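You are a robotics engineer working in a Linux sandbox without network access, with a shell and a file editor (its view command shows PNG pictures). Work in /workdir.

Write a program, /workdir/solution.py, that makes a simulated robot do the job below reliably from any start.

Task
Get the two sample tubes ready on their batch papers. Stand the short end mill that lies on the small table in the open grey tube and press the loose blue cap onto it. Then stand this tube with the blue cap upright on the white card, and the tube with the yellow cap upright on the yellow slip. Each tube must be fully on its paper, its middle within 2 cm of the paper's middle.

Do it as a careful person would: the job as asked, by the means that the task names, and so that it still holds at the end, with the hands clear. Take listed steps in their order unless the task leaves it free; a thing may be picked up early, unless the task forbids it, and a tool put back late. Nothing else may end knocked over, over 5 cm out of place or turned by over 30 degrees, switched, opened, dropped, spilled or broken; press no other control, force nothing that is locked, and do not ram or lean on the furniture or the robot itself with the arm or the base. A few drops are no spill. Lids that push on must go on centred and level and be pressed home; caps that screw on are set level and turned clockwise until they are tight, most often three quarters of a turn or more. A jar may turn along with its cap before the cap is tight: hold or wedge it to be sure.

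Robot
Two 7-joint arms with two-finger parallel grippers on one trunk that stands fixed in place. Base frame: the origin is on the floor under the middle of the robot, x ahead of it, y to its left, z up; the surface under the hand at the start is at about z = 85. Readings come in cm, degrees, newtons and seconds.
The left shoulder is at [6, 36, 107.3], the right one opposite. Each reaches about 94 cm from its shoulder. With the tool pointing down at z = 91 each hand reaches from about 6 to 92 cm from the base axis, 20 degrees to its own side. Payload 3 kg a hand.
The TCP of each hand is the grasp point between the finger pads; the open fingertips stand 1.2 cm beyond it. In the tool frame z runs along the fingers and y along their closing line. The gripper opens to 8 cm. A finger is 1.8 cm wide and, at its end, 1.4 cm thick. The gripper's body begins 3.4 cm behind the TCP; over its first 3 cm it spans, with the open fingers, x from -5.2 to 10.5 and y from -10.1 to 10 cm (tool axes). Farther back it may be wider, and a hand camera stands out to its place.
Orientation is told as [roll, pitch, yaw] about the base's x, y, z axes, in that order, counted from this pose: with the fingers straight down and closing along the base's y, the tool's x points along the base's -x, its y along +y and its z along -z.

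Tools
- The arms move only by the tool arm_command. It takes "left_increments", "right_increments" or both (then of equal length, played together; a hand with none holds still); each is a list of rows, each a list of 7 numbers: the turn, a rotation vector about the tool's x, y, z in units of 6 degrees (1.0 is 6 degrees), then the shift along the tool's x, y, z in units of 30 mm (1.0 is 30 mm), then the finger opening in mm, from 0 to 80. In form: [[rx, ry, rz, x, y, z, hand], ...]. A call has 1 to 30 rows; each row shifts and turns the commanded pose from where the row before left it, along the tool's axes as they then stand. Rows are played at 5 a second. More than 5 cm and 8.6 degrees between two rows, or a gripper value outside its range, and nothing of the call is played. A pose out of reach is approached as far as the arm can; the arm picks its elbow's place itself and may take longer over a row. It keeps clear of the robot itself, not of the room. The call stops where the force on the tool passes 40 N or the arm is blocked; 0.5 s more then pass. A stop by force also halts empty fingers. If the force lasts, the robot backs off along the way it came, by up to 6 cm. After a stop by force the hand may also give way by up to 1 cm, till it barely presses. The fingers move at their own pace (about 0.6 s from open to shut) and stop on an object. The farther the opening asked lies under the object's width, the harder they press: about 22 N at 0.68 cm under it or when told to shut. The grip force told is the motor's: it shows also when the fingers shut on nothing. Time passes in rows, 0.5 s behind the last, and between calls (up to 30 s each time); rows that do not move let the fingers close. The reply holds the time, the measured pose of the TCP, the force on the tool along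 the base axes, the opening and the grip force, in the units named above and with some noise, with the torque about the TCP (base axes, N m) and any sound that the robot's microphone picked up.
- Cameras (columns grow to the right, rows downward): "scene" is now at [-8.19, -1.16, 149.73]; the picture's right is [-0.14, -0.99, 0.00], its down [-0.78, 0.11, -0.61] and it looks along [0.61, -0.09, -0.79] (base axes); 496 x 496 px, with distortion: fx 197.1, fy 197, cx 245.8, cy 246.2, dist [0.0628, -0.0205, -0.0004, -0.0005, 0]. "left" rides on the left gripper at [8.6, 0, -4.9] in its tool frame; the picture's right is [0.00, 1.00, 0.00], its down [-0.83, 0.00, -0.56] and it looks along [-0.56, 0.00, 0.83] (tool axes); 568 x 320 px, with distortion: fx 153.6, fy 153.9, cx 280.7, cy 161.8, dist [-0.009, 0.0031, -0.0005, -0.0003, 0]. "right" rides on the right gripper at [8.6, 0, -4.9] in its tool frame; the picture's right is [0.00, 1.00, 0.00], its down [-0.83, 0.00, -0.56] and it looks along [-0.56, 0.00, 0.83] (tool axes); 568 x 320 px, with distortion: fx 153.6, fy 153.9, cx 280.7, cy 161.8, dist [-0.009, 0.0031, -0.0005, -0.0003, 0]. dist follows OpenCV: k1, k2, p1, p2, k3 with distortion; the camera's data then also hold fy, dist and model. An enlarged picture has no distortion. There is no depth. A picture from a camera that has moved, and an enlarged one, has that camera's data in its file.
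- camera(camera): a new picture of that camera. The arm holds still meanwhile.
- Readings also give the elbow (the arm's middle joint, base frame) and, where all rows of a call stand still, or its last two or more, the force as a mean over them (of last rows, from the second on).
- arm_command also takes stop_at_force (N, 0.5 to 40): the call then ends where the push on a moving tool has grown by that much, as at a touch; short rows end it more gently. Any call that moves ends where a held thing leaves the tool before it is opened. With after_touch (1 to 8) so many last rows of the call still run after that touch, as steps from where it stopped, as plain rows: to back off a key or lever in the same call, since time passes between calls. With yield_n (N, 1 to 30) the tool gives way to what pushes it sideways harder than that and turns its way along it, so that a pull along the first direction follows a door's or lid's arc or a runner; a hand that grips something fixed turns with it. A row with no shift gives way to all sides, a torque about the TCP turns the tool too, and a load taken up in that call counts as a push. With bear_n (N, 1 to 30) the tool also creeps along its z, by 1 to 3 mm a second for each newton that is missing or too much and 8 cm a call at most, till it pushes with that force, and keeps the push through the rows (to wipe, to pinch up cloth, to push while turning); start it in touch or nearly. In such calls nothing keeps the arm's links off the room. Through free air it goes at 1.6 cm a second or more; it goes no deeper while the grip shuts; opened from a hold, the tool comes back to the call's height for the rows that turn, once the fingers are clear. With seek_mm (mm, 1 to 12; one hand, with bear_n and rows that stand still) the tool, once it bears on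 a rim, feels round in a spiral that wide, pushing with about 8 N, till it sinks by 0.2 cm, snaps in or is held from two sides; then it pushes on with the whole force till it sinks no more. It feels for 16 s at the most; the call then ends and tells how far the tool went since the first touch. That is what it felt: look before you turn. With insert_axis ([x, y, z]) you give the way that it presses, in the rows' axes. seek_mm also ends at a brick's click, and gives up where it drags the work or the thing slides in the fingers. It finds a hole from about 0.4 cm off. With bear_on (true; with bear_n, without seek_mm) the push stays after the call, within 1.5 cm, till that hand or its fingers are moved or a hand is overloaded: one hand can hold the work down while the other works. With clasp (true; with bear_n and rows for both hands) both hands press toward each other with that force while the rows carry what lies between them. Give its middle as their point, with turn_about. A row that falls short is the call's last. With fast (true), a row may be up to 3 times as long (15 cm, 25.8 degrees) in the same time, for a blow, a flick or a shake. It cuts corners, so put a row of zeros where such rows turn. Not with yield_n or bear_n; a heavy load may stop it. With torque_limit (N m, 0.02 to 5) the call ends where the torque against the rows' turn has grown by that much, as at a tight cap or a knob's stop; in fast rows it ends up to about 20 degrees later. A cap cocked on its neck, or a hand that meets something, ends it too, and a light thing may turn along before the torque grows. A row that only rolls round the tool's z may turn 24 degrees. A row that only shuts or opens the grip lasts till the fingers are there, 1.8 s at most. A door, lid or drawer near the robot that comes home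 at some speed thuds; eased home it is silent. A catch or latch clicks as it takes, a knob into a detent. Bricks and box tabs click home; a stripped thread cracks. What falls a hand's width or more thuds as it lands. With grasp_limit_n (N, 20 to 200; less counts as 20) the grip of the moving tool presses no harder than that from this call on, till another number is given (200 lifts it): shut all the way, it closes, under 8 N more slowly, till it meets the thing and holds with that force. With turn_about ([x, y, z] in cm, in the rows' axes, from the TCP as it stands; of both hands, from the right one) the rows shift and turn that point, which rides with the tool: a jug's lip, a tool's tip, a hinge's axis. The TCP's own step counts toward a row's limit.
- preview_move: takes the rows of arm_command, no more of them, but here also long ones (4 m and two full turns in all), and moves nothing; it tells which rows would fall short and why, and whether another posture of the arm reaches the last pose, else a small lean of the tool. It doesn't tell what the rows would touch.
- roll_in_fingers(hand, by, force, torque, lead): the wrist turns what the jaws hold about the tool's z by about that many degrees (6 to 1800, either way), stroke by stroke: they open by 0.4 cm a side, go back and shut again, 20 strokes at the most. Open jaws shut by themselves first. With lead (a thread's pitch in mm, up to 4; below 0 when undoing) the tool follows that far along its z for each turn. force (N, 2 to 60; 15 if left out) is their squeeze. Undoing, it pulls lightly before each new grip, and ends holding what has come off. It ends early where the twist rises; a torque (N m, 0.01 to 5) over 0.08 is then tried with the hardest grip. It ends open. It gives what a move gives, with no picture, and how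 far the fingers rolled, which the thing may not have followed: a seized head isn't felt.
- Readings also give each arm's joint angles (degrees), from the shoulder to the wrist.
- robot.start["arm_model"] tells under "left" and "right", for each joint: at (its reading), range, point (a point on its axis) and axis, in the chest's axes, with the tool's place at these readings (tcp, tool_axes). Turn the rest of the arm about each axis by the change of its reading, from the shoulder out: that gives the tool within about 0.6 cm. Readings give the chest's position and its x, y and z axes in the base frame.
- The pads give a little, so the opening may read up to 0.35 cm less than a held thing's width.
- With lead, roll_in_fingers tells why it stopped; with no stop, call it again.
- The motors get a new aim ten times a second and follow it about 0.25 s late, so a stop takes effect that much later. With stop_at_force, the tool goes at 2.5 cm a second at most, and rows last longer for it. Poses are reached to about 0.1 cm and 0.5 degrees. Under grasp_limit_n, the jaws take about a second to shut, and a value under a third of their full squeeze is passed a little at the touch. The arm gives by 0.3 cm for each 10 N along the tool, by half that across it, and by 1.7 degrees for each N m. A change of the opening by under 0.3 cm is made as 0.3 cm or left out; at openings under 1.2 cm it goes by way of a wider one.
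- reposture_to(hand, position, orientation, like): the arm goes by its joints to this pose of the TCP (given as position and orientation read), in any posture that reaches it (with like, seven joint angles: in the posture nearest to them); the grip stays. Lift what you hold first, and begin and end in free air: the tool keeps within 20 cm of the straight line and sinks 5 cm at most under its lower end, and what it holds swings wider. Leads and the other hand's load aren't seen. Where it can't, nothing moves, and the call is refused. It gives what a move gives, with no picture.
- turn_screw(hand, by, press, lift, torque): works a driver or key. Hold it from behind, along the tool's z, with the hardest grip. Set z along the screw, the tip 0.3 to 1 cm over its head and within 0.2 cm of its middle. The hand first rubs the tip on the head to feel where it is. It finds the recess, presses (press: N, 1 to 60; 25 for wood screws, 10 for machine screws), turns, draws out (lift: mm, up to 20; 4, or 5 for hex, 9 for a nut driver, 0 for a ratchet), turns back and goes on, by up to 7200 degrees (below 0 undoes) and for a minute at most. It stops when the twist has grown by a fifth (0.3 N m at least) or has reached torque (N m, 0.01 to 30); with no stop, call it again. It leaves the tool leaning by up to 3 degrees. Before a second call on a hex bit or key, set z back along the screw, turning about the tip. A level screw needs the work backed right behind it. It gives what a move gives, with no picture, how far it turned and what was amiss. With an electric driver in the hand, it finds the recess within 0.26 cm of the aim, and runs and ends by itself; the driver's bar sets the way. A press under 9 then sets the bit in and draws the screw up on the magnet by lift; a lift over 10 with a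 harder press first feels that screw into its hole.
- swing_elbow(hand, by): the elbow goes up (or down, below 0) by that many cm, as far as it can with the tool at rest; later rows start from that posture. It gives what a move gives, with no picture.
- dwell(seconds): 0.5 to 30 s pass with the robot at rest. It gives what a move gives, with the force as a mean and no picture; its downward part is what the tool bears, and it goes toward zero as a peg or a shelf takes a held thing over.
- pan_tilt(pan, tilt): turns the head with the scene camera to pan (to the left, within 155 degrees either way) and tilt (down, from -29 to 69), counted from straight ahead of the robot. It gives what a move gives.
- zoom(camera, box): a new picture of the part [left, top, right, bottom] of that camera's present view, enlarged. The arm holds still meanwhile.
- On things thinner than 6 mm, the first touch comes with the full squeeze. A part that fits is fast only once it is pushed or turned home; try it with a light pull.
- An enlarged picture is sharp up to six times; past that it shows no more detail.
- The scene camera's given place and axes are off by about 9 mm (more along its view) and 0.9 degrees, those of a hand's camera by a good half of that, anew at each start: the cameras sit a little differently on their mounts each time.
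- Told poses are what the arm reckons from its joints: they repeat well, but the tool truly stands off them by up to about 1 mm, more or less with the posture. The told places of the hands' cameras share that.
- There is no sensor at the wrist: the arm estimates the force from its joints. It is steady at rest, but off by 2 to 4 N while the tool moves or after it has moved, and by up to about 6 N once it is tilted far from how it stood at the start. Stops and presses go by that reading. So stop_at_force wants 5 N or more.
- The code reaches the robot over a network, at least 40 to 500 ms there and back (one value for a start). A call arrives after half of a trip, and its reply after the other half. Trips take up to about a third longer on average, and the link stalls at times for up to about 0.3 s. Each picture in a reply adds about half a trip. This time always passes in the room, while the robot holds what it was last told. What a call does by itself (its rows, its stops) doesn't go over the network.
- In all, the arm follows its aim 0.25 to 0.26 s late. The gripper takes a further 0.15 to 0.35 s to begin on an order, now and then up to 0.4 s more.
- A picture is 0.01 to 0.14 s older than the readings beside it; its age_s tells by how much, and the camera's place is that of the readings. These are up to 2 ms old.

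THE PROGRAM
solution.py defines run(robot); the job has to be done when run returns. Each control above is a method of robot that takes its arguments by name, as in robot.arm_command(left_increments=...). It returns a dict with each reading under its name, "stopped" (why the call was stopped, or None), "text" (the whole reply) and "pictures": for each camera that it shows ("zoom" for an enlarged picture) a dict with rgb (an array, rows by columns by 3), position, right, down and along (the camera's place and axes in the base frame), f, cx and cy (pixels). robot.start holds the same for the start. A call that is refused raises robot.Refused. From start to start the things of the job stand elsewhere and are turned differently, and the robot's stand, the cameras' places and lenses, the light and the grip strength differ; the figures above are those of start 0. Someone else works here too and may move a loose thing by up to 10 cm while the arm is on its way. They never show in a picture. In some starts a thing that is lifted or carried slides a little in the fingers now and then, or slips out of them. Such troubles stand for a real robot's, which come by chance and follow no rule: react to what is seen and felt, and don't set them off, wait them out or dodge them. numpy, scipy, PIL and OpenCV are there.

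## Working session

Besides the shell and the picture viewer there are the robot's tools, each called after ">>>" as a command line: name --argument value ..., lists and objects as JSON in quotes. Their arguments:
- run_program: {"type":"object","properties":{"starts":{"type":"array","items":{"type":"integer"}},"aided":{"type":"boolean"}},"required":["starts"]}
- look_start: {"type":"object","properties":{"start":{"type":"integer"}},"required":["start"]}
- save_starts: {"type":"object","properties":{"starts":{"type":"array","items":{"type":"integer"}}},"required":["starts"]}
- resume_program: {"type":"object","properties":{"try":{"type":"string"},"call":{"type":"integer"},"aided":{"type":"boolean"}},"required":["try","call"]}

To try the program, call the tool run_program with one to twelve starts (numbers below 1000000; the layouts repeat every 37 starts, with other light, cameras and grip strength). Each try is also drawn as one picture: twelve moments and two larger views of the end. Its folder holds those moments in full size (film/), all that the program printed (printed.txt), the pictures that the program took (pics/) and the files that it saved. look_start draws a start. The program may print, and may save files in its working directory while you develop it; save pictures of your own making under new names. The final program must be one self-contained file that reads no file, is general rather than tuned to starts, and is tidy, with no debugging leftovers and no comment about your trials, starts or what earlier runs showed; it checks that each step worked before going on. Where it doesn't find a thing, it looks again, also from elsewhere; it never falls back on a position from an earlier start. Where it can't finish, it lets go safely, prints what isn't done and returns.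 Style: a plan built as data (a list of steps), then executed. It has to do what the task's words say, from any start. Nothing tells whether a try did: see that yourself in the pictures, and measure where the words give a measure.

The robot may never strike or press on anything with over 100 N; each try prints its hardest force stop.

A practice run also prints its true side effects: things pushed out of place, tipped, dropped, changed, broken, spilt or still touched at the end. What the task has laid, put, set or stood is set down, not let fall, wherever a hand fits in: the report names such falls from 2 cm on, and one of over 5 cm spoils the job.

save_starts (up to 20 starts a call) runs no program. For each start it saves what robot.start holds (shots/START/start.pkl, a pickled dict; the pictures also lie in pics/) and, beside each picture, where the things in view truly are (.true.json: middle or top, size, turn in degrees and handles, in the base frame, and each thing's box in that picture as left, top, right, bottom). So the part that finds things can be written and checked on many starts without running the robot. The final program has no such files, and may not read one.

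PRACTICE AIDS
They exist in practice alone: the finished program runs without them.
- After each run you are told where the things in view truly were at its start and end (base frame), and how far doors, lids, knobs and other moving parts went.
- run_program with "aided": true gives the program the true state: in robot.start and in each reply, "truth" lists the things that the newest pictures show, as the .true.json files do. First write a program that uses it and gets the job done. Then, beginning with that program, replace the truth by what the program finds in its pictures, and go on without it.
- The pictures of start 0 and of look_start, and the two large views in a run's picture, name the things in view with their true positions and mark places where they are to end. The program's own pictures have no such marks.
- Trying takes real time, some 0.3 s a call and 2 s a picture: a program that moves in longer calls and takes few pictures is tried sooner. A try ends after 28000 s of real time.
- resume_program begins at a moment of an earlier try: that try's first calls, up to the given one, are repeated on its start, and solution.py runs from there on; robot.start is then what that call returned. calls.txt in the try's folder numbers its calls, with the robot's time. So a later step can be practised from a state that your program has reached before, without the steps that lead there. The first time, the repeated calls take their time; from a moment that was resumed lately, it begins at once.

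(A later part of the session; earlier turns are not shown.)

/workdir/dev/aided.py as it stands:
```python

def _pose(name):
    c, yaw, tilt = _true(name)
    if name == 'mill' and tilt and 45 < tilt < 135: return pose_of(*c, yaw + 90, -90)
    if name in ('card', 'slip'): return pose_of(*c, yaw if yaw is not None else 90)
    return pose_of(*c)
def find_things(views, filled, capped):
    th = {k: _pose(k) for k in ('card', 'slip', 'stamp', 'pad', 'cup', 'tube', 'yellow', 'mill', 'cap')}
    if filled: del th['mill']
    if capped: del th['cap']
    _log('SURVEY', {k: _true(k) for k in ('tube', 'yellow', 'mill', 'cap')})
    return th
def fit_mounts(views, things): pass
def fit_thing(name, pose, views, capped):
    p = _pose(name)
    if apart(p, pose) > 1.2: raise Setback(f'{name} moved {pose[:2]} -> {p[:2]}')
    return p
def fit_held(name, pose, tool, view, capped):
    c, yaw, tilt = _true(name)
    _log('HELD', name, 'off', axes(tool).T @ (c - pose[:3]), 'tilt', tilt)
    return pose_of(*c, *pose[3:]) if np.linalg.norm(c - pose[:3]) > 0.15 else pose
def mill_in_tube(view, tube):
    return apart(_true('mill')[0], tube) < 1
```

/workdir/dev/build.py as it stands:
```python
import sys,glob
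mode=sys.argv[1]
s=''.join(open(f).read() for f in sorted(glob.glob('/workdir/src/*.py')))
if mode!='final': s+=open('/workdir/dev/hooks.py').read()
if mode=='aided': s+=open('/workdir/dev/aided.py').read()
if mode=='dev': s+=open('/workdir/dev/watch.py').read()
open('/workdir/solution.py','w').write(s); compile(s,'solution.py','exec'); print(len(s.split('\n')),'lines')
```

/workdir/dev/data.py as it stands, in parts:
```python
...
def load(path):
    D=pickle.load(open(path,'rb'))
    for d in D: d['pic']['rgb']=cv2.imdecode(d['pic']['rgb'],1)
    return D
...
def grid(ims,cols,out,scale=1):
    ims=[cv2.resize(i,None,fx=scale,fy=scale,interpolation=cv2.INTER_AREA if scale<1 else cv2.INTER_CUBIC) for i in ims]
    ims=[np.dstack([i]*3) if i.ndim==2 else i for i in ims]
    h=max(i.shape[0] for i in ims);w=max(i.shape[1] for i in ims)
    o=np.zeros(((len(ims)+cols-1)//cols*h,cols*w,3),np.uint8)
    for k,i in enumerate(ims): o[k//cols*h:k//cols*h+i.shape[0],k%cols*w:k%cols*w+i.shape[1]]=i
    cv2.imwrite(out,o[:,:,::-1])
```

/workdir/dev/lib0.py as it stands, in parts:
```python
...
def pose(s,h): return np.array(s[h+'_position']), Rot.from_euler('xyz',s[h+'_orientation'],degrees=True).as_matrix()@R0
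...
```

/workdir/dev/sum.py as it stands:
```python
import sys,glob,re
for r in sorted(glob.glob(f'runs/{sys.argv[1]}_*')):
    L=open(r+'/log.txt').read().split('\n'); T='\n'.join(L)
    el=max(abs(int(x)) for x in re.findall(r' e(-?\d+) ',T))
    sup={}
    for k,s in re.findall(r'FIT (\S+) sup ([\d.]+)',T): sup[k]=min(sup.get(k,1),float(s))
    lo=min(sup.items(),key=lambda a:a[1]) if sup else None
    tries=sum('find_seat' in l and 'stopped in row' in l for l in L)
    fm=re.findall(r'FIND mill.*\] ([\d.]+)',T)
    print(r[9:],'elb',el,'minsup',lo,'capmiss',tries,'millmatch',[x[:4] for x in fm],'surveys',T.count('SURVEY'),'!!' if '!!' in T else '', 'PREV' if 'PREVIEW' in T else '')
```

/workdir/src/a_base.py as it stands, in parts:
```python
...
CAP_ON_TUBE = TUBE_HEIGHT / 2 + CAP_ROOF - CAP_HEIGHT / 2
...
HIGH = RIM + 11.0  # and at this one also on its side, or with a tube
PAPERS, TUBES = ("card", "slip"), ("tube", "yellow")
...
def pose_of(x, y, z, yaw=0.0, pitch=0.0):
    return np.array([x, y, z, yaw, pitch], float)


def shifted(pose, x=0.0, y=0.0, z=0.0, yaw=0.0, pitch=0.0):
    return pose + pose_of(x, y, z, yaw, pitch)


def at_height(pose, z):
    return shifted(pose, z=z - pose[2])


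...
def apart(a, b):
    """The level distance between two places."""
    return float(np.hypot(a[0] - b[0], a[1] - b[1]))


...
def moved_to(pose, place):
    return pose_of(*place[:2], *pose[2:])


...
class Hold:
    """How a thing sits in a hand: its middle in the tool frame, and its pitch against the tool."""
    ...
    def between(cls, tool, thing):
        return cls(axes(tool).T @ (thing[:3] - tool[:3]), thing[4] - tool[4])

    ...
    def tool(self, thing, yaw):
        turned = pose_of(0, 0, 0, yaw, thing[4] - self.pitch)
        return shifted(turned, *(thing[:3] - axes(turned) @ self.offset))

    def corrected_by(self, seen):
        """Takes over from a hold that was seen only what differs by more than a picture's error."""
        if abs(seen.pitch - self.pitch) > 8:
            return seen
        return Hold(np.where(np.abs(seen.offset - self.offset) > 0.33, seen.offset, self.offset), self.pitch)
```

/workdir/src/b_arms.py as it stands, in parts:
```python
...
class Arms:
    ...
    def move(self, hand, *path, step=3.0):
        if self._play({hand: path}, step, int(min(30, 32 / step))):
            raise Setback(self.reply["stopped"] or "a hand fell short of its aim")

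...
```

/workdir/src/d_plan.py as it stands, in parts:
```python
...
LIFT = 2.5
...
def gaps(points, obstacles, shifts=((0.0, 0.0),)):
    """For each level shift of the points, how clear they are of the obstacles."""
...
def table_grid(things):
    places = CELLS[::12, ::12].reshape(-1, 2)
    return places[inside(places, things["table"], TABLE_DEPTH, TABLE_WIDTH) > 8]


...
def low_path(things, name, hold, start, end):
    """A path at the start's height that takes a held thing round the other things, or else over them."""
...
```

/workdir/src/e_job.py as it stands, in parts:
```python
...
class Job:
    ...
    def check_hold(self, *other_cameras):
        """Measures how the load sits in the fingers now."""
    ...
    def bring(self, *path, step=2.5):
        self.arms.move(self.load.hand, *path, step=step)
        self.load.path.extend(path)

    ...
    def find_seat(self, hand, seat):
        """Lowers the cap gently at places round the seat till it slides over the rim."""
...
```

```bash
cd /workdir; python3 dev/sum.py 017; grep -n "take:tube" runs/017_start75/log.txt | head -1; awk '/take:tube/{f=1} f' runs/017_start75/log.txt | head -24 | dev/sq 250; grep -B3 -A6 "PRINT setback" runs/017_start80/log.txt | grep -v table_views | dev/sq 220
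```

```text
start74 elb 48 minsup ('examine:tube', 0.42) capmiss 7 millmatch ['0.87'] surveys 6  
start75 elb 44 minsup ('examine:tube', 0.67) capmiss 0 millmatch [] surveys 13  
start76 elb 42 minsup ('examine:yellow', 0.6) capmiss 0 millmatch ['0.89'] surveys 7  
start77 elb 40 minsup ('examine:tube', 0.46) capmiss 11 millmatch ['0.86'] surveys 6  
start78 elb 41 minsup ('examine:yellow', 0.58) capmiss 0 millmatch ['0.88'] surveys 5  
start79 elb 43 minsup ('examine:yellow', 0.59) capmiss 0 millmatch ['0.81'] surveys 5  
start80 elb 45 minsup ('examine:tube', 0.49) capmiss 0 millmatch ['0.87', '0.8', '0.77', '0.7'] surveys 8  
start81 elb 42 minsup ('examine:mill', 0.57) capmiss 1 millmatch ['0.86'] surveys 6  
start82 elb 46 minsup ('examine:tube', 0.61) capmiss 8 millmatch ['0.87'] surveys 6  
start83 elb 40 minsup ('examine:tube', 0.66) capmiss 7 millmatch ['0.87'] surveys 6  
start84 elb 46 minsup ('examine:tube', 0.62) capmiss 1 millmatch ['0.81'] surveys 6  
start85 elb 43 minsup ('examine:tube', 0.58) capmiss 1 millmatch ['0.87'] surveys 6  
52:[ 47   65.5]    fill/carry/take:tube r [ 53.66 -28.04 108.01] [-0.  0. 75.] F [0.3, 1.3, -1.2] w 8.0 0.1 e-38  
[47 65.5] fill/carry/take:tube r [53.66 -28.04 108.01] [-0. 0. 75.] F [0.3, 1.3, -1.2] w 8.0 0.1 e-38 
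[48 67.4] fill/carry/take:tube r [57.52 -17.51 98.91] [-0. 0. 60.] F [-1.8, 1.9, -0.2] w 8.0 0.0 e-32 
[49 69.3] fill/carry/take:tube r [57.61 -17.44 98.96] [-0. 0. 60.] F [-2.1, 1.5, 0.0] w 8.0 0.0 e-32 
[50 69.3] FIT examine:tube sup 0.78 moved [-0.03 -0.1 0. 0. 0.] err [0.05 0.01 0.] tilt 0
[51 71.2] fill/carry/take:tube r [57.61 -17.63 98.91] [-0. 0. 60.] F [-1.7, 1.5, -0.3] w 5.0 0.0 e-32 
[52 74.7] fill/carry/take:tube r [57.52 -17.61 93.37] [0. -0. 60.] F [-0.3, 1.1, 0.6] w 5.0 0.0 e-30 
[53 74.7] FIT examine:tube sup 0.67 moved [0.03 0.03 0. 0. 0.] err [0.09 0.04 0.] tilt 0
[54 77.0] fill/carry/take:tube r [57.56 -17.57 92.37] [0. 0. 60.] F [0.2, 1.5, 0.0] w 5.0 0.0 e-30 
[55 78.7] fill/carry/take:tube r [57.56 -17.57 92.39] [0. 0. 60.] F [0.1, 1.5, 0.0] w 2.75 28.9 e-30 
[56 80.6] fill/carry/take:tube r [57.6 -17.53 94.88] [-0. 0. 60.] F [-0.5, 1.2, 0.7] w 2.75 28.7 e-31 tube[57.6 -17.6 92.2]t0
[57 80.6] FIT hold:tube sup 0.85 moved [0.2 0.3 -0.17 0. 5.01] err [0.21 0.38 -0.14] tilt 0 seen 5
[58 83.1] fill/carry:tube r [51.9 -13.52 95.03] [-0. -5. 60.] F [-0.2, 1.6, 1.0] w 0.0 22.9 e-32 ['row 5: the held thing left the tool] tube[63.7 -8.4 86.4]t90
[58 83.1] PRINT setback: row 5: the held thing left the tool; the commanded pose is now the measured one
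[59 84.6] stand_back/put_back/let_go r [51.89 -13.51 95.03] [-0. -5. 60.] F [-0.4, 0.6, 0.7] w 0.4 0.0 e-32 mill[56.5 -2.8 85.5]t90 tube[76.4 -20.2 86.4]t90
[60 86.0] stand_back/put_back/let_go r [51.93 -13.5 94.72] [-0. -5. 60.] F [-0.3, 0.2, 1.8] w 0.4 0.1 e-32 ['heard: thud'] 
[61 88.1] stand_back/put_back/let_go r [51.92 -13.51 94.74] [0. -5. 60.] F [-1.4, 0.2, 1.3] w 4.98 0.0 e-32 
[62 89.8] stand_back/withdraw r [51.9 -13.53 98.89] [0. -5. 60.] F [-1.4, 0.3, -1.1] w 4.98 0.1 e-33 
[63 91.7] survey/table_views l [40.01 25.61 118.7] [0. 0. -27.] F [-0.5, 1.3, -1.4] w 8.0 0.0 e38 
[63 91.7] survey/table_views r [45.97 -23.75 107.87] [0. -3. 60.] F [-0.9, 3.5, -1.2] w 7.96 0.0 e-40 
[64 93.8] survey/table_views l [39.93 13.93 117.02] [0. 0. -60.] F [-0.3, -0.1, -0.8] w 8.0 0.0 e38 
[64 93.8] survey/table_views r [40.07 -34.1 116.95] [0. -0. 60.] F [0.3, 1.6, 0.0] w 7.96 0.1 e-43 
[65 95.3] SWING right [-7.9, -37.11, 136.79] [40.08, -34.05, 116.95] 
[66 96.5] survey/table_views l [39.91 13.98 117.04] [0. -0. -60.] F [0.2, 0.6, -0.3] w 8.0 0.1 e38 
[66 96.5] survey/table_views r [40.07 -34.08 116.95] [0. -0. 60.] F [0.4, 0.9, -1.2] w 7.96 0.0 e-37 
[55 77.9] fill/take:mill r [70.4 1.82 86.24] [0. -0. 180.] F [0.5, 1.3, 0.8] w 0.88 36.1 e-20 mill[66.4 1.9 85.5]t90
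[56 79.8] fill/take:mill r [70.39 1.89 88.8] [0. -0. 180.] F [-0.7, 0.4, -1.9] w 0.88 36.0 e-20 mill[66.4 2. 88.]t90
[57 82.2] fill r [70.41 2.25 97.87] [0. -0. 103.] F [0.6, 0.6, 0.2] w 0.0 25.3 e-19 ['heard: thud', 'row 8: the held thing left the tool] mill[66.6 8.3 85.6]t89
[57 82.2] PRINT setback: row 8: the held thing left the tool; the commanded pose is now the measured one
[58 83.8] stand_back/put_back/let_go r [70.41 2.24 97.87] [0. -0. 103.] F [-0.2, 0.6, 0.7] w 3.01 0.1 e-19 mill[66.6 8.3 85.5]t90
[59 85.0] stand_back/withdraw r [70.4 2.25 98.87] [0. -0. 103.] F [0.1, 0.4, 0.2] w 3.01 0.1 e-19 
[60 86.2] SWING left [-7.28, 41.8, 136.5] [39.99, 34.91, 120.11] 
[62 89.9] SWING left [-2.78, 42.1, 138.08] [43.09, 27.93, 118.78] 
--
[85 126.3] fill/take:mill r [69.01 4.97 86.31] [0. 0. 127.] F [0.6, 0.2, 1.3] w 3.01 0.2 e-19 
[86 127.9] fill/take:mill r [69.01 4.97 86.31] [0. 0. 127.] F [0.6, 0.0, 1.5] w 0.88 36.4 e-19 
[87 129.4] fill/take:mill r [68.99 4.99 88.71] [0. 0. 127.] F [0.1, 0.5, -0.7] w 0.0 27.1 e-19 ['row 5: the held thing left the tool] 
[87 129.4] PRINT setback: row 5: the held thing left the tool; the commanded pose is now the measured one
[88 131.3] stand_back/put_back/let_go r [68.99 4.98 88.67] [0. 0. 127.] F [0.4, 1.1, -0.8] w 3.01 0.0 e-19 
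[89 133.6] stand_back/withdraw r [68.99 4.97 98.91] [0. 0. 127.] F [-0.1, 0.4, -0.1] w 3.01 0.0 e-20 
[90 134.7] SWING left [-7.39, 41.71, 136.5] [40.01, 34.96, 120.0] 
[92 137.6] SWING left [-1.81, 41.9, 138.5] [45.12, 31.43, 119.33] 
--
[119 179.7] fill/take:mill r [68.94 4.89 86.29] [0. 0. 126.] F [-0.1, 0.0, 2.1] w 0.88 35.7 e-19 
[120 181.6] fill/take:mill r [68.89 4.93 88.71] [-0. -0. 126.] F [1.4, 1.9, -1.7] w 0.88 36.1 e-19 mill[66.5 8.3 87.9]t90
[121 184.9] fill r [68.99 5.16 98.01] [0. 0. -40.] F [0.6, 0.9, -0.5] w 0.0 27.8 e-16 ['heard: thud', 'row 12: the held thing left the tool] mill[75.9 2.8 85.5]t90
[121 184.9] PRINT setback: row 12: the held thing left the tool; the commanded pose is now the measured one
[122 186.6] stand_back/put_back/let_go r [68.96 5.15 98.] [0. 0. -40.] F [0.4, 1.0, -0.2] w 3.01 0.0 e-16 
[123 187.8] stand_back/withdraw r [68.95 5.14 98.87] [0. 0. -40.] F [-0.1, 1.5, -1.0] w 3.01 0.0 e-16 
[124 189.0] SWING left [-7.41, 42.01, 136.5] [40.01, 34.97, 120.09] 
[126 192.7] SWING left [-1.6, 42.19, 138.38] [45.21, 31.4, 119.15] 
```

View /workdir/runs/017_start75/film.png

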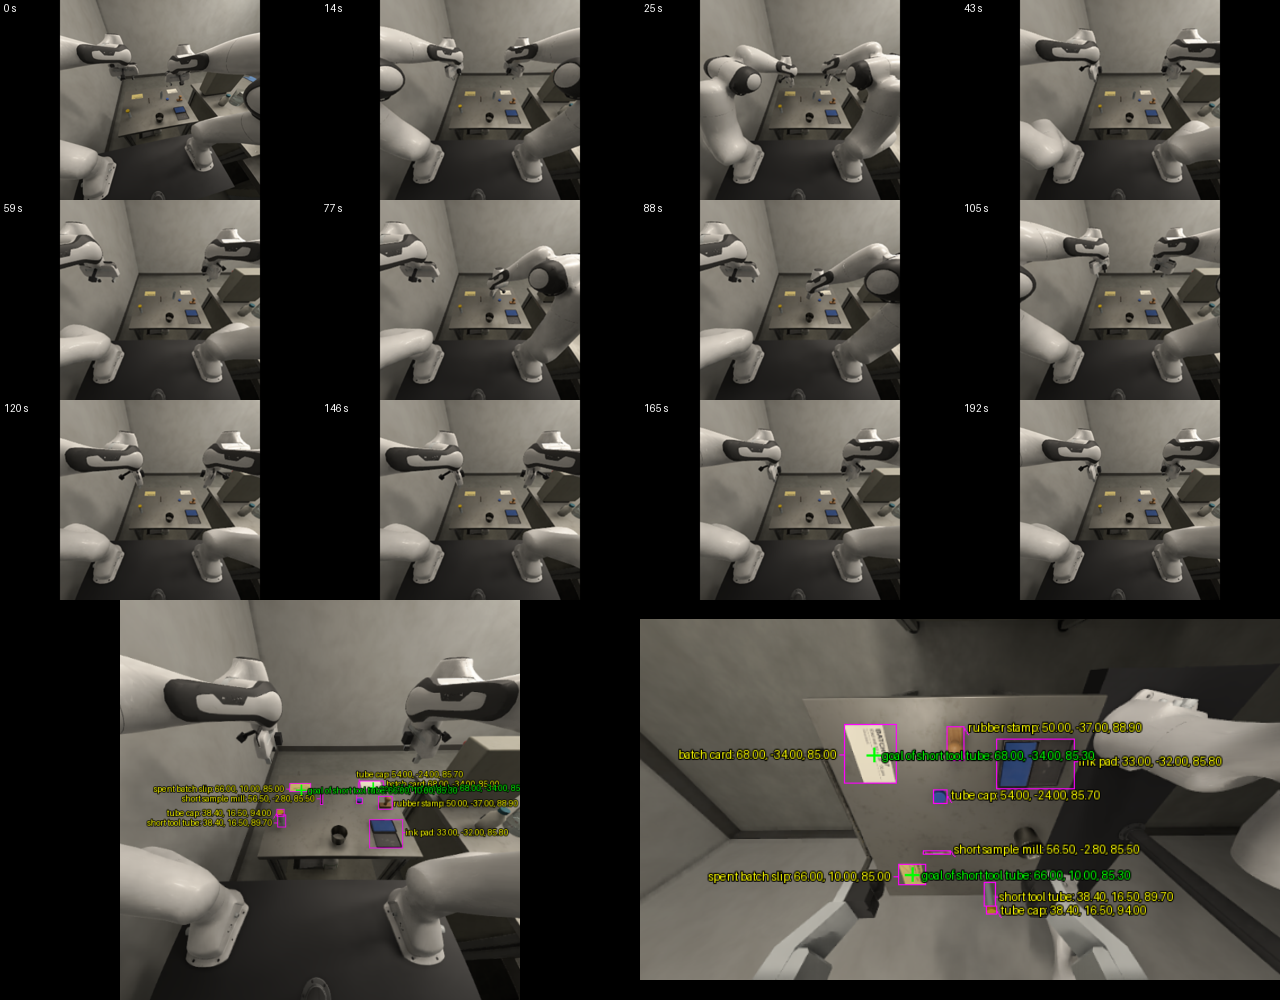

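```bash
cd /workdir && grep -h "left the tool\]\|left the tool;" runs/01[2-7]*/log.txt | grep -v PRINT | awk '{print $3,$4}' | sed 's/^[0-9.]*\] //' | sed 's/ [lr]$//' | sort | uniq -c; for r in runs/01[67]_*; do echo -n "$r: "; grep -o "[a-z_]*/carry/take:[a-z]*" $r/log.txt | uniq | tr '\n' ' '; echo; done | sed 's/.carry.take//g; s/runs.//'
```

```text
      5 close_tube
      1 close_tube/take:cap
      2 close_tube/turn_cap
     10 fill
      1 fill/carry:tube
      3 fill/take:mill
      1 stand_back
016_start11: fill:tube deliver:tube deliver:yellow 
016_start16: fill:tube deliver:tube deliver:yellow 
016_start18: deliver:tube deliver:yellow 
016_start3: fill:tube deliver:tube deliver:yellow 
016_start37: fill:tube deliver:tube deliver:yellow 
016_start45: fill:tube deliver:tube deliver:yellow 
016_start5: deliver:tube deliver:yellow 
016_start6: deliver:tube deliver:yellow 
016_start7: fill:tube deliver:tube deliver:yellow 
016_start9: fill:tube deliver:tube deliver:yellow 
017_start74: fill:tube deliver:tube deliver:yellow 
017_start75: fill:tube 
017_start76: fill:yellow fill:tube deliver:tube deliver:yellow 
017_start77: fill:tube deliver:tube deliver:yellow 
017_start78: deliver:tube deliver:yellow 
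017_start79: deliver:tube deliver:yellow 
017_start80: deliver:tube deliver:yellow 
017_start81: fill:tube deliver:tube deliver:yellow 
017_start82: fill:tube deliver:tube deliver:yellow 
017_start83: fill:tube deliver:tube deliver:yellow 
017_start84: fill:tube deliver:tube deliver:yellow 
017_start85: fill:tube deliver:tube deliver:yellow 
```

```bash
cd /workdir && cat > dev/rep.py <<'EOF'
def rep(p,old,new):
    p='/workdir/src/'+p+'.py'
    s=open(p).read(); assert s.count(old)==1,(p,old,s.count(old)); open(p,'w').write(s.replace(old,new))
EOF
python3 - <<'EOF'
import sys; sys.path.insert(0,'dev')
from rep import rep
rep('d_plan','LIFT = 2.5\n','LIFT = 0.7  # from this height a tube that slips lands on its foot\n')
rep('d_plan','''    """A path at the start's height that takes a held thing round the other things, or else over them."""''',
'''    """A level path that takes a held thing round the other things, or else as low as can be over them."""''')
rep('d_plan','''    detours = sorted(table_grid(things), key=lambda place: apart(start, place) + apart(place, end))
    for place in [(start + end)[:2] / 2, *detours]:
        via = pose_of(*place, *start[2:])
        track = np.vstack([np.linspace(start, via, 20), np.linspace(via, end, 20)])
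        if gaps(points, obstacles, (track - start)[:, :2]).min() >= least:
            return [via, end]
    return [at_height(start, HIGH), at_height(end, HIGH), end]
''','''    grid = np.vstack([(start + end)[:2] / 2, table_grid(things)])
    extra = np.array([apart(start, place) + apart(place, end) - apart(start, end) for place in grid])
    for rise, place in product((0.0, 2.5), grid[np.argsort(extra)[:np.sum(extra < 15)]]):
        via = moved_to(start, place)
        track = np.vstack([np.linspace(start, via, 20), np.linspace(via, end, 20)])
        if gaps(points + [0, 0, rise], obstacles, (track - start)[:, :2]).min() >= least:
            return [*(shifted(pose, z=rise) for pose in (start, via, end)), end]
    return [at_height(start, HIGH), at_height(end, HIGH), end]
''')
rep('e_job','''        load.hold = Hold.between(tool, pose)
        return load.hold
''','''        seen = Hold.between(tool, pose)
        load.hold = seen if load.name == "mill" else load.hold.corrected_by(seen)
        return load.hold
''')
rep('e_job','''        gripped = self.load.hold
        hold = gripped.corrected_by(self.check_hold())
        seat = self.find_seat(hand, hold.tool(shifted(self.things["tube"], z=CAP_ON_TUBE), above[3]))
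''','''        seat = self.find_seat(hand, self.check_hold().tool(shifted(self.things["tube"], z=CAP_ON_TUBE), above[3]))
''')
rep('e_job','''        self.bring(start, *low_path(self.things, name, hold, start, end))
''','''        self.bring(start, *low_path(self.things, name, hold, start, end), step=0.7)
''')
rep('e_job','''        self.bring(shifted(down, z=1.0), step=1.0)
''','''        self.bring(shifted(down, z=LIFT), step=0.5)
''')
rep('e_job','''        self.bring(shifted(release, z=LIFT), shifted(release, z=1.0))
''','''        self.bring(shifted(self.arms.pose[way.hand], z=1.8), shifted(release, z=2.5), shifted(release, z=1.0))
''')
rep('e_job','''                    arms.move(load.hand, *reversed(load.path), shifted(home, z=LIFT), step=2.5)
''','''                    pace = 0.7 if load.name in TUBES else 2.5
                    arms.move(load.hand, *reversed(load.path), shifted(home, z=LIFT), step=pace)
''')
rep('e_job','''        self.bring(shifted(grasp, z=LIFT), step=0.8)
''','''        self.bring(shifted(grasp, z=LIFT), step=0.4)
''')
EOF
python3 dev/build.py dev
```

```text
1463 lines
```

>>> run_program --starts '[75,86,87,88,89,90,91,92,93]' --aided true

```text
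start 75: the program ran to its end; ended at 403 s after 247 calls; force stops 0; side effects: none; picture: runs/018_start75/film.png
truly, at the start (base frame, cm): short sample mill middle [56.5, -3.0, 85.5], turned 90.0 degrees; tube top [57.5, -17.6, 85.4], turned -2.0 degrees; short tool tube middle [57.5, -17.6, 89.7], turned -2.0 degrees; batch card middle [68.0, -34.0, 85.0], turned 90.0 degrees; short tool tube middle [38.4, 16.5, 89.7], turned -109.0 degrees; spent batch slip middle [66.0, 10.0, 85.0], its own corners [[69.8, 3.7, 85.0], [69.8, 16.4, 85.0], [62.2, 16.4, 85.0], [62.2, 3.7, 85.0]], 100% lying open; rubber stamp middle [50.0, -37.0, 88.9], turned 90.0 degrees; tube cap middle [54.0, -24.0, 85.7], turned 90.0 degrees; tube cap middle [38.4, 16.5, 94.0], turned -109.0 degrees; ink pad middle [33.0, -32.0, 85.8], turned 90.0 degrees; sample cup middle [30.0, -10.0, 88.0], turned 90.0 degrees
truly, at the end (base frame, cm): short sample mill middle [67.9, -34.2, 89.9], turned -12.0 degrees; tube top [68.0, -34.1, 85.4], turned -2.0 degrees; short tool tube middle [68.0, -34.1, 89.7], turned -2.0 degrees; batch card middle [68.0, -34.0, 85.0], turned 90.0 degrees; short tool tube middle [65.9, 10.1, 89.7], turned -109.0 degrees; spent batch slip middle [66.0, 10.0, 85.0], its own corners [[69.8, 3.7, 85.0], [69.8, 16.4, 85.0], [62.2, 16.4, 85.0], [62.2, 3.7, 85.0]], 100% lying open; tube cap middle [65.9, 10.1, 94.0], turned -109.0 degrees; tube cap middle [68.0, -34.1, 94.1], turned 33.0 degrees; rubber stamp middle [50.0, -37.0, 88.9], turned 90.0 degrees; ink pad middle [33.0, -32.0, 85.8], turned 90.0 degrees
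all steps done

start 86: the program ran to its end; ended at 332 s after 251 calls; force stops 0; side effects: none; picture: runs/018_start86/film.png
truly, at the start (base frame, cm): short sample mill middle [56.4, 2.0, 85.5], turned 90.0 degrees; tube top [76.1, 0.1, 85.4], turned 51.0 degrees; short tool tube middle [76.1, 0.1, 89.7], turned 51.0 degrees; batch card middle [68.0, -29.0, 85.0], turned 90.0 degrees; short tool tube middle [55.5, 18.5, 89.7], turned -2.0 degrees; spent batch slip middle [66.0, 15.0, 85.0], its own corners [[69.8, 8.7, 85.0], [69.8, 21.4, 85.0], [62.2, 21.4, 85.0], [62.2, 8.7, 85.0]], 100% lying open; tube cap middle [55.5, 18.5, 94.0], turned -2.0 degrees; tube cap middle [54.0, -19.0, 85.7], turned 90.0 degrees; rubber stamp middle [50.0, -32.0, 88.9], turned 90.0 degrees; ink pad middle [33.0, -27.0, 85.8], turned 90.0 degrees; sample cup middle [30.0, -5.0, 88.0], turned 90.0 degrees
truly, at the end (base frame, cm): short sample mill middle [68.0, -28.8, 89.9], turned -169.0 degrees; tube top [68.0, -28.8, 85.4], turned 45.0 degrees; short tool tube middle [68.0, -28.8, 89.7], turned 45.0 degrees; batch card middle [68.0, -28.9, 85.0], turned 90.0 degrees; short tool tube middle [65.9, 15.0, 89.7], turned -2.0 degrees; spent batch slip middle [66.0, 15.0, 85.0], its own corners [[69.8, 8.7, 85.0], [69.8, 21.4, 85.0], [62.2, 21.4, 85.0], [62.2, 8.7, 85.0]], 100% lying open; tube cap middle [65.9, 15.0, 94.0], turned -2.0 degrees; tube cap middle [68.0, -28.8, 94.1], turned 114.0 degrees; rubber stamp middle [50.0, -32.0, 88.9], turned 90.0 degrees; ink pad middle [33.0, -27.0, 85.8], turned 90.0 degrees
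truly, parts that move: clamp switch turns from 0 (shut) to 60 (open) degrees: 0 at the start, 0 to 0 on the way, 0 at the end
all steps done

start 87: the program ran to its end; ended at 433 s after 340 calls; force stops 0; side effects: none; picture: runs/018_start87/film.png
truly, at the start (base frame, cm): short sample mill middle [56.5, -3.0, 85.5], turned 90.0 degrees; tube top [36.5, -19.4, 85.4], turned 180.0 degrees; short tool tube middle [36.5, -19.4, 89.7], turned 180.0 degrees; batch card middle [68.0, -34.0, 85.0], turned 90.0 degrees; short tool tube middle [55.4, 0.4, 89.7], turned 12.0 degrees; spent batch slip middle [66.0, 10.0, 85.0], its own corners [[69.8, 3.7, 85.0], [69.8, 16.4, 85.0], [62.2, 16.4, 85.0], [62.2, 3.7, 85.0]], 100% lying open; tube cap middle [55.4, 0.4, 94.0], turned 12.0 degrees; rubber stamp middle [50.0, -37.0, 88.9], turned 90.0 degrees; ink pad middle [33.0, -32.0, 85.8], turned 90.0 degrees; tube cap middle [54.0, -24.0, 85.7], turned 90.0 degrees; sample cup middle [30.0, -10.0, 88.0], turned 90.0 degrees; emergency stop middle [64.7, -72.0, 113.0], slid to -0.0 (shut 0.0, open 0.8)
truly, at the end (base frame, cm): short sample mill middle [68.0, -34.3, 89.9], turned -91.0 degrees; tube top [68.0, -34.0, 85.4], turned 179.0 degrees; short tool tube middle [68.0, -34.0, 89.7], turned 179.0 degrees; batch card middle [68.0, -34.0, 85.0], turned 90.0 degrees; short tool tube middle [66.0, 10.1, 89.7], turned 13.0 degrees; spent batch slip middle [66.0, 10.0, 85.0], its own corners [[69.8, 3.7, 85.0], [69.8, 16.4, 85.0], [62.2, 16.4, 85.0], [62.2, 3.7, 85.0]], 100% lying open; tube cap middle [66.0, 10.1, 94.0], turned 13.0 degrees; tube cap middle [68.0, -34.0, 94.1], turned 114.0 degrees; rubber stamp middle [50.0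, -37.0, 88.9], turned 90.0 degrees; ink pad middle [33.0, -32.0, 85.8], turned 90.0 degrees
truly, parts that move: emergency stop slides from 0 (shut) to 8 (open) mm: -0 at the start, -0 to -0 on the way, -0 at the end
setback: stopped in row 4 (left hand): the held thing left the tool; the commanded pose is now the measured on
all steps done

start 88: the program ran to its end; ended at 426 s after 239 calls; force stops 0; side effects: none; picture: runs/018_start88/film.png
truly, at the start (base frame, cm): short sample mill middle [61.5, 7.0, 85.5], turned 90.0 degrees; tube top [59.5, -6.5, 85.4], turned -111.0 degrees; short tool tube middle [59.5, -6.5, 89.7], turned -111.0 degrees; batch card middle [73.0, -24.0, 85.0], turned 90.0 degrees; short tool tube middle [44.0, 24.8, 89.7], turned -71.0 degrees; spent batch slip middle [71.0, 20.0, 85.0], its own corners [[74.8, 13.7, 85.0], [74.8, 26.3, 85.0], [67.2, 26.3, 85.0], [67.2, 13.6, 85.0]], 100% lying open; tube cap middle [44.0, 24.8, 94.0], turned -71.0 degrees; rubber stamp middle [55.0, -27.0, 88.9], turned 90.0 degrees; tube cap middle [59.0, -14.0, 85.7], turned 90.0 degrees; ink pad middle [38.0, -22.0, 85.8], turned 90.0 degrees; sample cup middle [35.0, 0.0, 88.0], turned 90.0 degrees
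truly, at the end (base frame, cm): short sample mill middle [72.8, -23.7, 89.9], turned -28.0 degrees; tube top [73.0, -24.0, 85.4], turned -111.0 degrees; short tool tube middle [73.0, -24.0, 89.7], turned -111.0 degrees; batch card middle [73.0, -24.0, 85.0], turned 90.0 degrees; short tool tube middle [70.9, 20.0, 89.7], turned -72.0 degrees; spent batch slip middle [71.0, 20.0, 85.0], its own corners [[74.8, 13.6, 85.0], [74.8, 26.3, 85.0], [67.2, 26.3, 85.0], [67.2, 13.6, 85.0]], 100% lying open; tube cap middle [70.9, 20.0, 94.0], turned -72.0 degrees; rubber stamp middle [55.0, -27.0, 88.9], turned 90.0 degrees; tube cap middle [73.0, -24.0, 94.1], turned 119.0 degrees; ink pad middle [38.0, -22.0, 85.8], turned 90.0 degrees
all steps done

start 89: the program ran to its end; ended at 338 s after 246 calls; force stops 0; side effects: none; picture: runs/018_start89/film.png
truly, at the start (base frame, cm): short sample mill middle [56.5, 2.0, 85.5], turned 90.0 degrees; tube top [58.4, -7.2, 85.4], turned -25.0 degrees; short tool tube middle [58.4, -7.2, 89.7], turned -25.0 degrees; batch card middle [68.0, -29.0, 85.0], turned 90.0 degrees; short tool tube middle [47.7, 9.4, 89.7], turned 104.0 degrees; spent batch slip middle [66.0, 15.0, 85.0], its own corners [[69.8, 8.7, 85.0], [69.8, 21.3, 85.0], [62.2, 21.3, 85.0], [62.2, 8.6, 85.0]], 100% lying open; tube cap middle [47.7, 9.4, 94.0], turned 104.0 degrees; rubber stamp middle [50.0, -32.0, 88.9], turned 90.0 degrees; tube cap middle [54.0, -19.0, 85.7], turned 90.0 degrees; ink pad middle [33.0, -27.0, 85.8], turned 90.0 degrees; sample cup middle [30.0, -5.0, 88.0], turned 90.0 degrees
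truly, at the end (base frame, cm): short sample mill middle [67.8, -29.4, 89.9], turned -151.0 degrees; tube top [67.7, -29.4, 85.4], turned -25.0 degrees; short tool tube middle [67.7, -29.4, 89.7], turned -25.0 degrees; batch card middle [68.0, -29.0, 85.0], turned 90.0 degrees; short tool tube middle [66.0, 15.0, 89.7], turned 104.0 degrees; spent batch slip middle [66.0, 15.0, 85.0], its own corners [[69.8, 8.7, 85.0], [69.8, 21.4, 85.0], [62.2, 21.3, 85.0], [62.2, 8.6, 85.0]], 100% lying open; tube cap middle [67.7, -29.4, 94.1], turned 103.0 degrees; tube cap middle [66.0, 15.0, 94.0], turned 104.0 degrees; rubber stamp middle [50.0, -32.0, 88.9], turned 90.0 degrees; ink pad middle [33.0, -27.0, 85.8], turned 90.0 degrees
all steps done

start 90: the program ran to its end; ended at 331 s after 259 calls; force stops 0; side effects: none; picture: runs/018_start90/film.png
truly, at the start (base frame, cm): short sample mill middle [53.5, -7.0, 85.5], turned -90.0 degrees; tube top [55.9, -14.0, 85.4], turned 168.0 degrees; short tool tube middle [55.9, -14.0, 89.7], turned 168.0 degrees; batch card middle [42.0, 24.0, 85.0], turned -90.0 degrees; short tool tube middle [67.0, -10.2, 89.7], turned -89.0 degrees; spent batch slip middle [44.0, -20.0, 85.0], its own corners [[40.2, -13.7, 85.0], [40.2, -26.4, 85.0], [47.8, -26.4, 85.0], [47.8, -13.7, 85.0]], 100% lying open; rubber stamp middle [60.0, 27.0, 88.9], turned -90.0 degrees; ink pad middle [77.0, 22.0, 85.8], turned -90.0 degrees; tube cap middle [67.0, -10.2, 94.0], turned -89.0 degrees; tube cap middle [56.0, 14.0, 85.7], turned -90.0 degrees; sample cup middle [80.0, 0.0, 88.0], turned -90.0 degrees
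truly, at the end (base frame, cm): short sample mill middle [42.0, 24.1, 89.9], turned 177.0 degrees; tube top [42.0, 24.0, 85.4], turned 167.0 degrees; short tool tube middle [42.0, 24.0, 89.7], turned 167.0 degrees; batch card middle [42.0, 24.0, 85.0], turned -90.0 degrees; short tool tube middle [44.0, -20.1, 89.7], turned -89.0 degrees; spent batch slip middle [44.0, -20.0, 85.0], its own corners [[40.2, -13.7, 85.0], [40.2, -26.4, 85.0], [47.8, -26.4, 85.0], [47.8, -13.7, 85.0]], 100% lying open; tube cap middle [44.0, -20.1, 94.0], turned -89.0 degrees; tube cap middle [42.0, 24.0, 94.1], turned -121.0 degrees; rubber stamp middle [60.0, 27.0, 88.9], turned -90.0 degrees; emergency stop middle [45.3, 62.0, 113.0], slid to -0.0 (shut 0.0, open 0.8); ink pad middle [77.0, 22.0, 85.8], turned -90.0 degrees; park key middle [47.7, 66.0, 105.0], slid to -0.0 (shut 0.0, open 0.4)
truly, parts that move: clamp switch turns from 0 (shut) to 60 (open) degrees: 0 at the start, 0 to 0 on the way, 0 at the end; emergency stop slides from 0 (shut) to 8 (open) mm: -0 at the start, -0 to -0 on the way, -0 at the end; park key slides from 0 (shut) to 4 (open) mm: -0 at the start, -0 to -0 on the way, -0 at the end
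all steps done

start 91: the program ran to its end; ended at 327 s after 270 calls; force stops 0; side effects: none; picture: runs/018_start91/film.png
truly, at the start (base frame, cm): short sample mill middle [56.5, -3.0, 85.5], turned 90.0 degrees; tube top [48.8, -19.5, 85.4], turned 121.0 degrees; short tool tube middle [48.8, -19.5, 89.7], turned 121.0 degrees; batch card middle [68.0, -34.0, 85.0], turned 90.0 degrees; short tool tube middle [53.7, 9.7, 89.7], turned 94.0 degrees; spent batch slip middle [66.0, 10.0, 85.0], its own corners [[69.8, 3.7, 85.0], [69.8, 16.3, 85.0], [62.2, 16.3, 85.0], [62.2, 3.6, 85.0]], 100% lying open; rubber stamp middle [50.0, -37.0, 88.9], turned 90.0 degrees; tube cap middle [54.0, -24.0, 85.7], turned 90.0 degrees; ink pad middle [33.0, -32.0, 85.8], turned 90.0 degrees; tube cap middle [53.7, 9.7, 94.0], turned 94.0 degrees; sample cup middle [30.0, -10.0, 88.0], turned 90.0 degrees
truly, at the end (base frame, cm): short sample mill middle [68.1, -33.8, 89.9], turned -31.0 degrees; tube top [68.0, -34.1, 85.4], turned 121.0 degrees; short tool tube middle [68.0, -34.1, 89.7], turned 121.0 degrees; batch card middle [68.0, -34.0, 85.0], turned 90.0 degrees; short tool tube middle [65.9, 10.0, 89.7], turned 94.0 degrees; spent batch slip middle [66.0, 10.0, 85.0], its own corners [[69.8, 3.7, 85.0], [69.8, 16.3, 85.0], [62.2, 16.3, 85.0], [62.2, 3.6, 85.0]], 100% lying open; tube cap middle [65.9, 10.0, 94.0], turned 94.0 degrees; tube cap middle [68.0, -34.1, 94.1], turned 31.0 degrees; rubber stamp middle [50.0, -37.0, 88.9], turned 90.0 degrees; ink pad middle [33.0, -32.0, 85.8], turned 90.0 degrees
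all steps done

start 92: the program ran to its end; ended at 365 s after 265 calls; force stops 0; side effects: none; picture: runs/018_start92/film.png
truly, at the start (base frame, cm): short sample mill middle [56.5, 7.0, 85.5], turned 90.0 degrees; tube top [75.2, -15.1, 85.4], turned -35.0 degrees; short tool tube middle [75.2, -15.1, 89.7], turned -35.0 degrees; batch card middle [68.0, -24.0, 85.0], turned 90.0 degrees; short tool tube middle [25.8, 15.1, 89.7], turned -174.0 degrees; spent batch slip middle [66.0, 20.0, 85.0], its own corners [[69.8, 13.7, 85.0], [69.8, 26.3, 85.0], [62.2, 26.3, 85.0], [62.2, 13.6, 85.0]], 100% lying open; rubber stamp middle [50.0, -27.0, 88.9], turned 90.0 degrees; tube cap middle [54.0, -14.0, 85.7], turned 90.0 degrees; ink pad middle [33.0, -22.0, 85.8], turned 90.0 degrees; tube cap middle [25.8, 15.1, 94.0], turned -174.0 degrees; sample cup middle [30.0, 0.0, 88.0], turned 90.0 degrees; bottle cap middle [36.0, -68.0, 98.0], turned 90.0 degrees
truly, at the end (base frame, cm): short sample mill middle [68.1, -24.1, 89.9], turned -16.0 degrees; tube top [68.0, -24.0, 85.4], turned -34.0 degrees; short tool tube middle [68.0, -24.0, 89.7], turned -34.0 degrees; batch card middle [68.0, -24.0, 85.0], turned 90.0 degrees; short tool tube middle [66.6, 20.1, 89.7], turned -173.0 degrees; spent batch slip middle [66.5, 20.1, 85.0], its own corners [[70.4, 13.8, 85.0], [70.2, 26.5, 85.0], [62.6, 26.4, 85.0], [62.8, 13.7, 85.0]], 100% lying open; tube cap middle [66.6, 20.1, 94.0], turned -173.0 degrees; rubber stamp middle [50.0, -27.0, 88.9], turned 90.0 degrees; tube cap middle [68.0, -24.0, 94.1], turned 104.0 degrees; ink pad middle [33.0, -22.0, 85.8], turned 90.0 degrees; sample cup middle [30.0, 0.0, 88.0], turned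 90.0 degrees
truly, parts that move: clamp switch turns from 0 (shut) to 60 (open) degrees: 0 at the start, 0 to 0 on the way, 0 at the end
setback: stopped in row 9 (right hand): the held thing left the tool; the commanded pose is now the measured o
setback: stopped in row 4 (right hand): the held thing left the tool; the commanded pose is now the measured o
all steps done

start 93: the program ran to its end; ended at 276 s after 204 calls; force stops 0; side effects: none; picture: runs/018_start93/film.png
truly, at the start (base frame, cm): short sample mill middle [61.5, -3.0, 85.5], turned 90.0 degrees; tube top [68.8, -24.3, 85.4], turned 126.0 degrees; short tool tube middle [68.8, -24.3, 89.7], turned 126.0 degrees; batch card middle [73.0, -34.0, 85.0], turned 90.0 degrees; short tool tube middle [44.4, -8.2, 89.7], turned -140.0 degrees; spent batch slip middle [71.0, 10.0, 85.0], its own corners [[74.8, 3.7, 85.0], [74.8, 16.4, 85.0], [67.2, 16.4, 85.0], [67.2, 3.7, 85.0]], 100% lying open; rubber stamp middle [55.0, -37.0, 88.9], turned 90.0 degrees; ink pad middle [38.0, -32.0, 85.8], turned 90.0 degrees; tube cap middle [44.4, -8.2, 94.0], turned -140.0 degrees; tube cap middle [59.0, -24.0, 85.7], turned 90.0 degrees; sample cup middle [35.0, -10.0, 88.0], turned 90.0 degrees
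truly, at the end (base frame, cm): short sample mill middle [73.1, -33.9, 89.9], turned -148.0 degrees; tube top [72.9, -34.0, 85.4], turned 127.0 degrees; short tool tube middle [72.9, -34.0, 89.7], turned 127.0 degrees; batch card middle [73.0, -34.0, 85.0], turned 90.0 degrees; short tool tube middle [70.9, 9.9, 89.7], turned -139.0 degrees; spent batch slip middle [71.0, 10.0, 85.0], its own corners [[74.8, 3.7, 85.0], [74.8, 16.4, 85.0], [67.2, 16.4, 85.0], [67.2, 3.7, 85.0]], 100% lying open; tube cap middle [70.9, 9.9, 94.0], turned -139.0 degrees; tube cap middle [72.9, -34.0, 94.1], turned 106.0 degrees; rubber stamp middle [55.0, -37.0, 88.9], turned 90.0 degrees; ink pad middle [38.0, -32.0, 85.8], turned 90.0 degrees
all steps done
```

```bash
cd /workdir; python3 dev/sum.py 018; echo; grep -E "carry:(tube|yellow)|hold:(tube|capped|yellow)" runs/018_start75/log.txt | head -14 | dev/sq 170; echo; grep -E "deliver.*(carry:yellow|let_go)|hold:yellow|examine:(slip|yellow)" runs/018_start92/log.txt | tail -22 | dev/sq 200
```

```text
start75 elb 44 minsup ('examine:tube', 0.55) capmiss 3 millmatch ['0.86'] surveys 6  
start86 elb 50 minsup ('examine:tube', 0.49) capmiss 0 millmatch ['0.87'] surveys 6  
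start87 elb 47 minsup ('hold:mill', 0.64) capmiss 0 millmatch ['0.87', '0.83'] surveys 9  
start88 elb 44 minsup ('examine:tube', 0.6) capmiss 0 millmatch ['0.88'] surveys 6  
start89 elb 44 minsup ('examine:yellow', 0.57) capmiss 0 millmatch ['0.86'] surveys 6  
start90 elb 39 minsup ('examine:tube', 0.62) capmiss 0 millmatch ['0.93'] surveys 7  
start91 elb 44 minsup ('examine:tube', 0.48) capmiss 0 millmatch ['0.87'] surveys 7  
start92 elb 47 minsup ('examine:tube', 0.52) capmiss 0 millmatch ['0.89', '0.75', '0.77'] surveys 7  
start93 elb 46 minsup ('examine:tube', 0.6) capmiss 0 millmatch ['0.86'] surveys 5  

[57 78.7] FIT hold:tube sup 0.86 moved [0.25 0.35 -0.18 0. 5.16] err [0.29 0.33 -0.1] tilt 0 seen 5
[58 84.1] fill/carry:tube r [50.74 -12.37 93.14] [0. 0. 60.] F [-0.4, -0.3, 0.9] w 2.75 29.0 e-31 tube[50.7 -12.4 90.4]t1
[59 84.1] FIT hold:tube sup 0.80 moved [0.07 0.06 -0.2 0. 6.31] err [0.29 0.42 -0.11] tilt 1 seen 7
[60 86.3] fill/carry:tube r [50.74 -12.37 93.13] [0. 0. 60.] F [-0.4, -0.3, 1.0] w 2.75 28.8 e-31 
[61 88.1] fill/carry:tube r [50.82 -12.36 92.39] [0. -0. 60.] F [-0.6, 0.9, 1.8] w 2.75 29.0 e-30 ["row 4: touch] tube[50.8 -12.4 89.7]t0
[66 94.7] fill/carry:tube r [50.71 -12.71 92.06] [0. -0. 60.] F [-0.4, 1.4, 0.3] w 4.96 0.0 e-30 
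[192 307.8] FIT hold:capped sup 0.94 moved [0.1 -0.06 -0.12 0. 0.47] err [0.11 -0.08 -0.04] tilt 0 seen 1
[193 315.8] deliver/carry:tube r [62.87 -27.69 93.1] [0. 0. 45.] F [-1.3, 1.4, -0.6] w 2.74 28.8 e-33 mill[62.8 -27.8 90.5]t0 tube[62.9 -27.7 90.4]t0 cap[62.9 -27.7 94.7]
[194 319.5] deliver/carry:tube r [68.06 -34.23 93.03] [0. 0. 45.] F [-0.6, 1.3, 0.2] w 2.74 29.2 e-34 mill[68. -34.3 90.5]t0 tube[68.1 -34.2 90.3]t0 cap[68.1 -34.2 94.6]t
[196 319.5] FIT hold:capped sup 0.88 moved [0.09 -0.1 -0.09 0. 0.62] err [0.05 -0.13 -0.01] tilt 0 seen 1
[197 322.6] deliver/carry:tube r [68.07 -34.12 92.99] [0. 0. 45.] F [-0.7, 0.9, -0.1] w 2.74 28.7 e-34 mill[68. -34.2 90.4]t0
[198 324.5] deliver/carry:tube r [68.1 -34.07 92.48] [0. 0. 45.] F [-0.6, 1.4, 1.0] w 2.74 29.3 e-34 ["row 5: touch] mill[68. -34.2 89.9]t0 tube[68.1 -34.1 89.7]t0 cap[68
[203 331.2] deliver/carry:tube r [68.23 -34.08 92.18] [0. 0. 45.] F [-1.7, 2.3, 1.1] w 5.04 0.0 e-34 
[227 367.7] FIT hold:yellow sup 0.93 moved [-0.08 -0.01 -0.08 0. -0.06] err [-0.15 -0. 0.] tilt 0 seen 0

[215 297.1] deliver/carry/let_go r [68.1 -24.03 92.41] [0. 0. 45.] F [0.4, -0.3, 0.3] w 3.12 0.1 e-34 mill[68.1 -24.1 89.9]t0 tube[68. -24. 89.7]t0 cap[68. -24. 94.1]t0
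[216 298.4] deliver/carry/let_go r [68.09 -24.06 92.06] [0. 0. 45.] F [-0.9, -1.2, -0.5] w 3.12 0.1 e-34 
[217 299.8] deliver/carry/let_go r [68.08 -24.06 92.07] [0. 0. 45.] F [-1.0, -1.3, -0.3] w 5.02 0.1 e-34 
[237 322.3] FIT examine:yellow sup 0.99 moved [-0.45 -0.09 0. 0. 0.] err [-0.15 -0. 0.] tilt 0
[240 327.4] FIT examine:yellow sup 0.97 moved [-0.03 0. 0. 0. 0.] err [-0.18 -0. 0.] tilt 0
[244 332.3] FIT hold:yellow sup 0.92 moved [-0.15 -0.07 0.01 0. 0.29] err [-0.15 -0.02 -0.01] tilt 0 seen 0
[245 339.8] deliver/carry:yellow l [44.99 17.39 92.93] [-0. 20. -60.] F [0.5, 1.1, -0.5] w 2.75 24.1 e31 yellow[44.7 17.8 90.1]t10
[246 346.4] deliver/carry:yellow l [65.76 19.87 92.77] [-0. 20. -60.] F [-0.9, 1.0, 1.1] w 2.75 23.3 e29 yellow[65.5 20.3 89.9]t10 slip[66.5 20.1 85.]tNone
[247 347.5] deliver/carry:yellow l [65.74 19.84 92.77] [-0. 20. -60.] F [-0.8, 1.0, 1.3] w 2.75 24.2 e29 
[248 347.5] FIT examine:slip sup 0.74 moved [0.43 0.18 0. 0.7 0.] err [-0.17 0.06 0.] tilt None
[249 347.5] FIT hold:yellow sup 0.80 moved [-0.43 0.45 -0.25 0. 10.43] err [-0.17 -0.05 -0.05] tilt 10 seen 10
[250 349.7] deliver/carry:yellow l [66.41 20.1 93.25] [0. 10. -60.] F [0.0, -0.1, 0.1] w 2.75 24.0 e31 yellow[66.4 20.1 90.3]t0
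[251 351.3] deliver/carry:yellow l [66.52 20.15 92.63] [-0. 10. -60.] F [-0.5, 1.2, 1.1] w 2.75 24.1 e31 ["row 5: touch] yellow[66.5 20.1 89.7]t0
[252 353.0] deliver/carry/let_go l [66.52 20.15 92.64] [-0. 10. -60.] F [-0.4, 1.2, 0.9] w 3.15 0.1 e31 
[253 354.3] deliver/carry/let_go l [66.49 20.14 92.28] [-0. 10. -60.] F [1.1, 2.3, 2.1] w 3.15 0.1 e30 
[254 355.7] deliver/carry/let_go l [66.49 20.14 92.28] [-0. 10. -60.] F [1.1, 2.5, 2.2] w 4.96 0.0 e30 
[255 355.7] FIT examine:yellow sup 0.70 moved [0.08 -0.13 0. 0. 0.] err [-0.19 -0.07 0.] tilt 0
[256 357.0] deliver/carry:yellow l [66.52 20.03 92.29] [-0. 10. -60.] F [1.3, 2.1, 2.5] w 4.96 0.0 e30 
```

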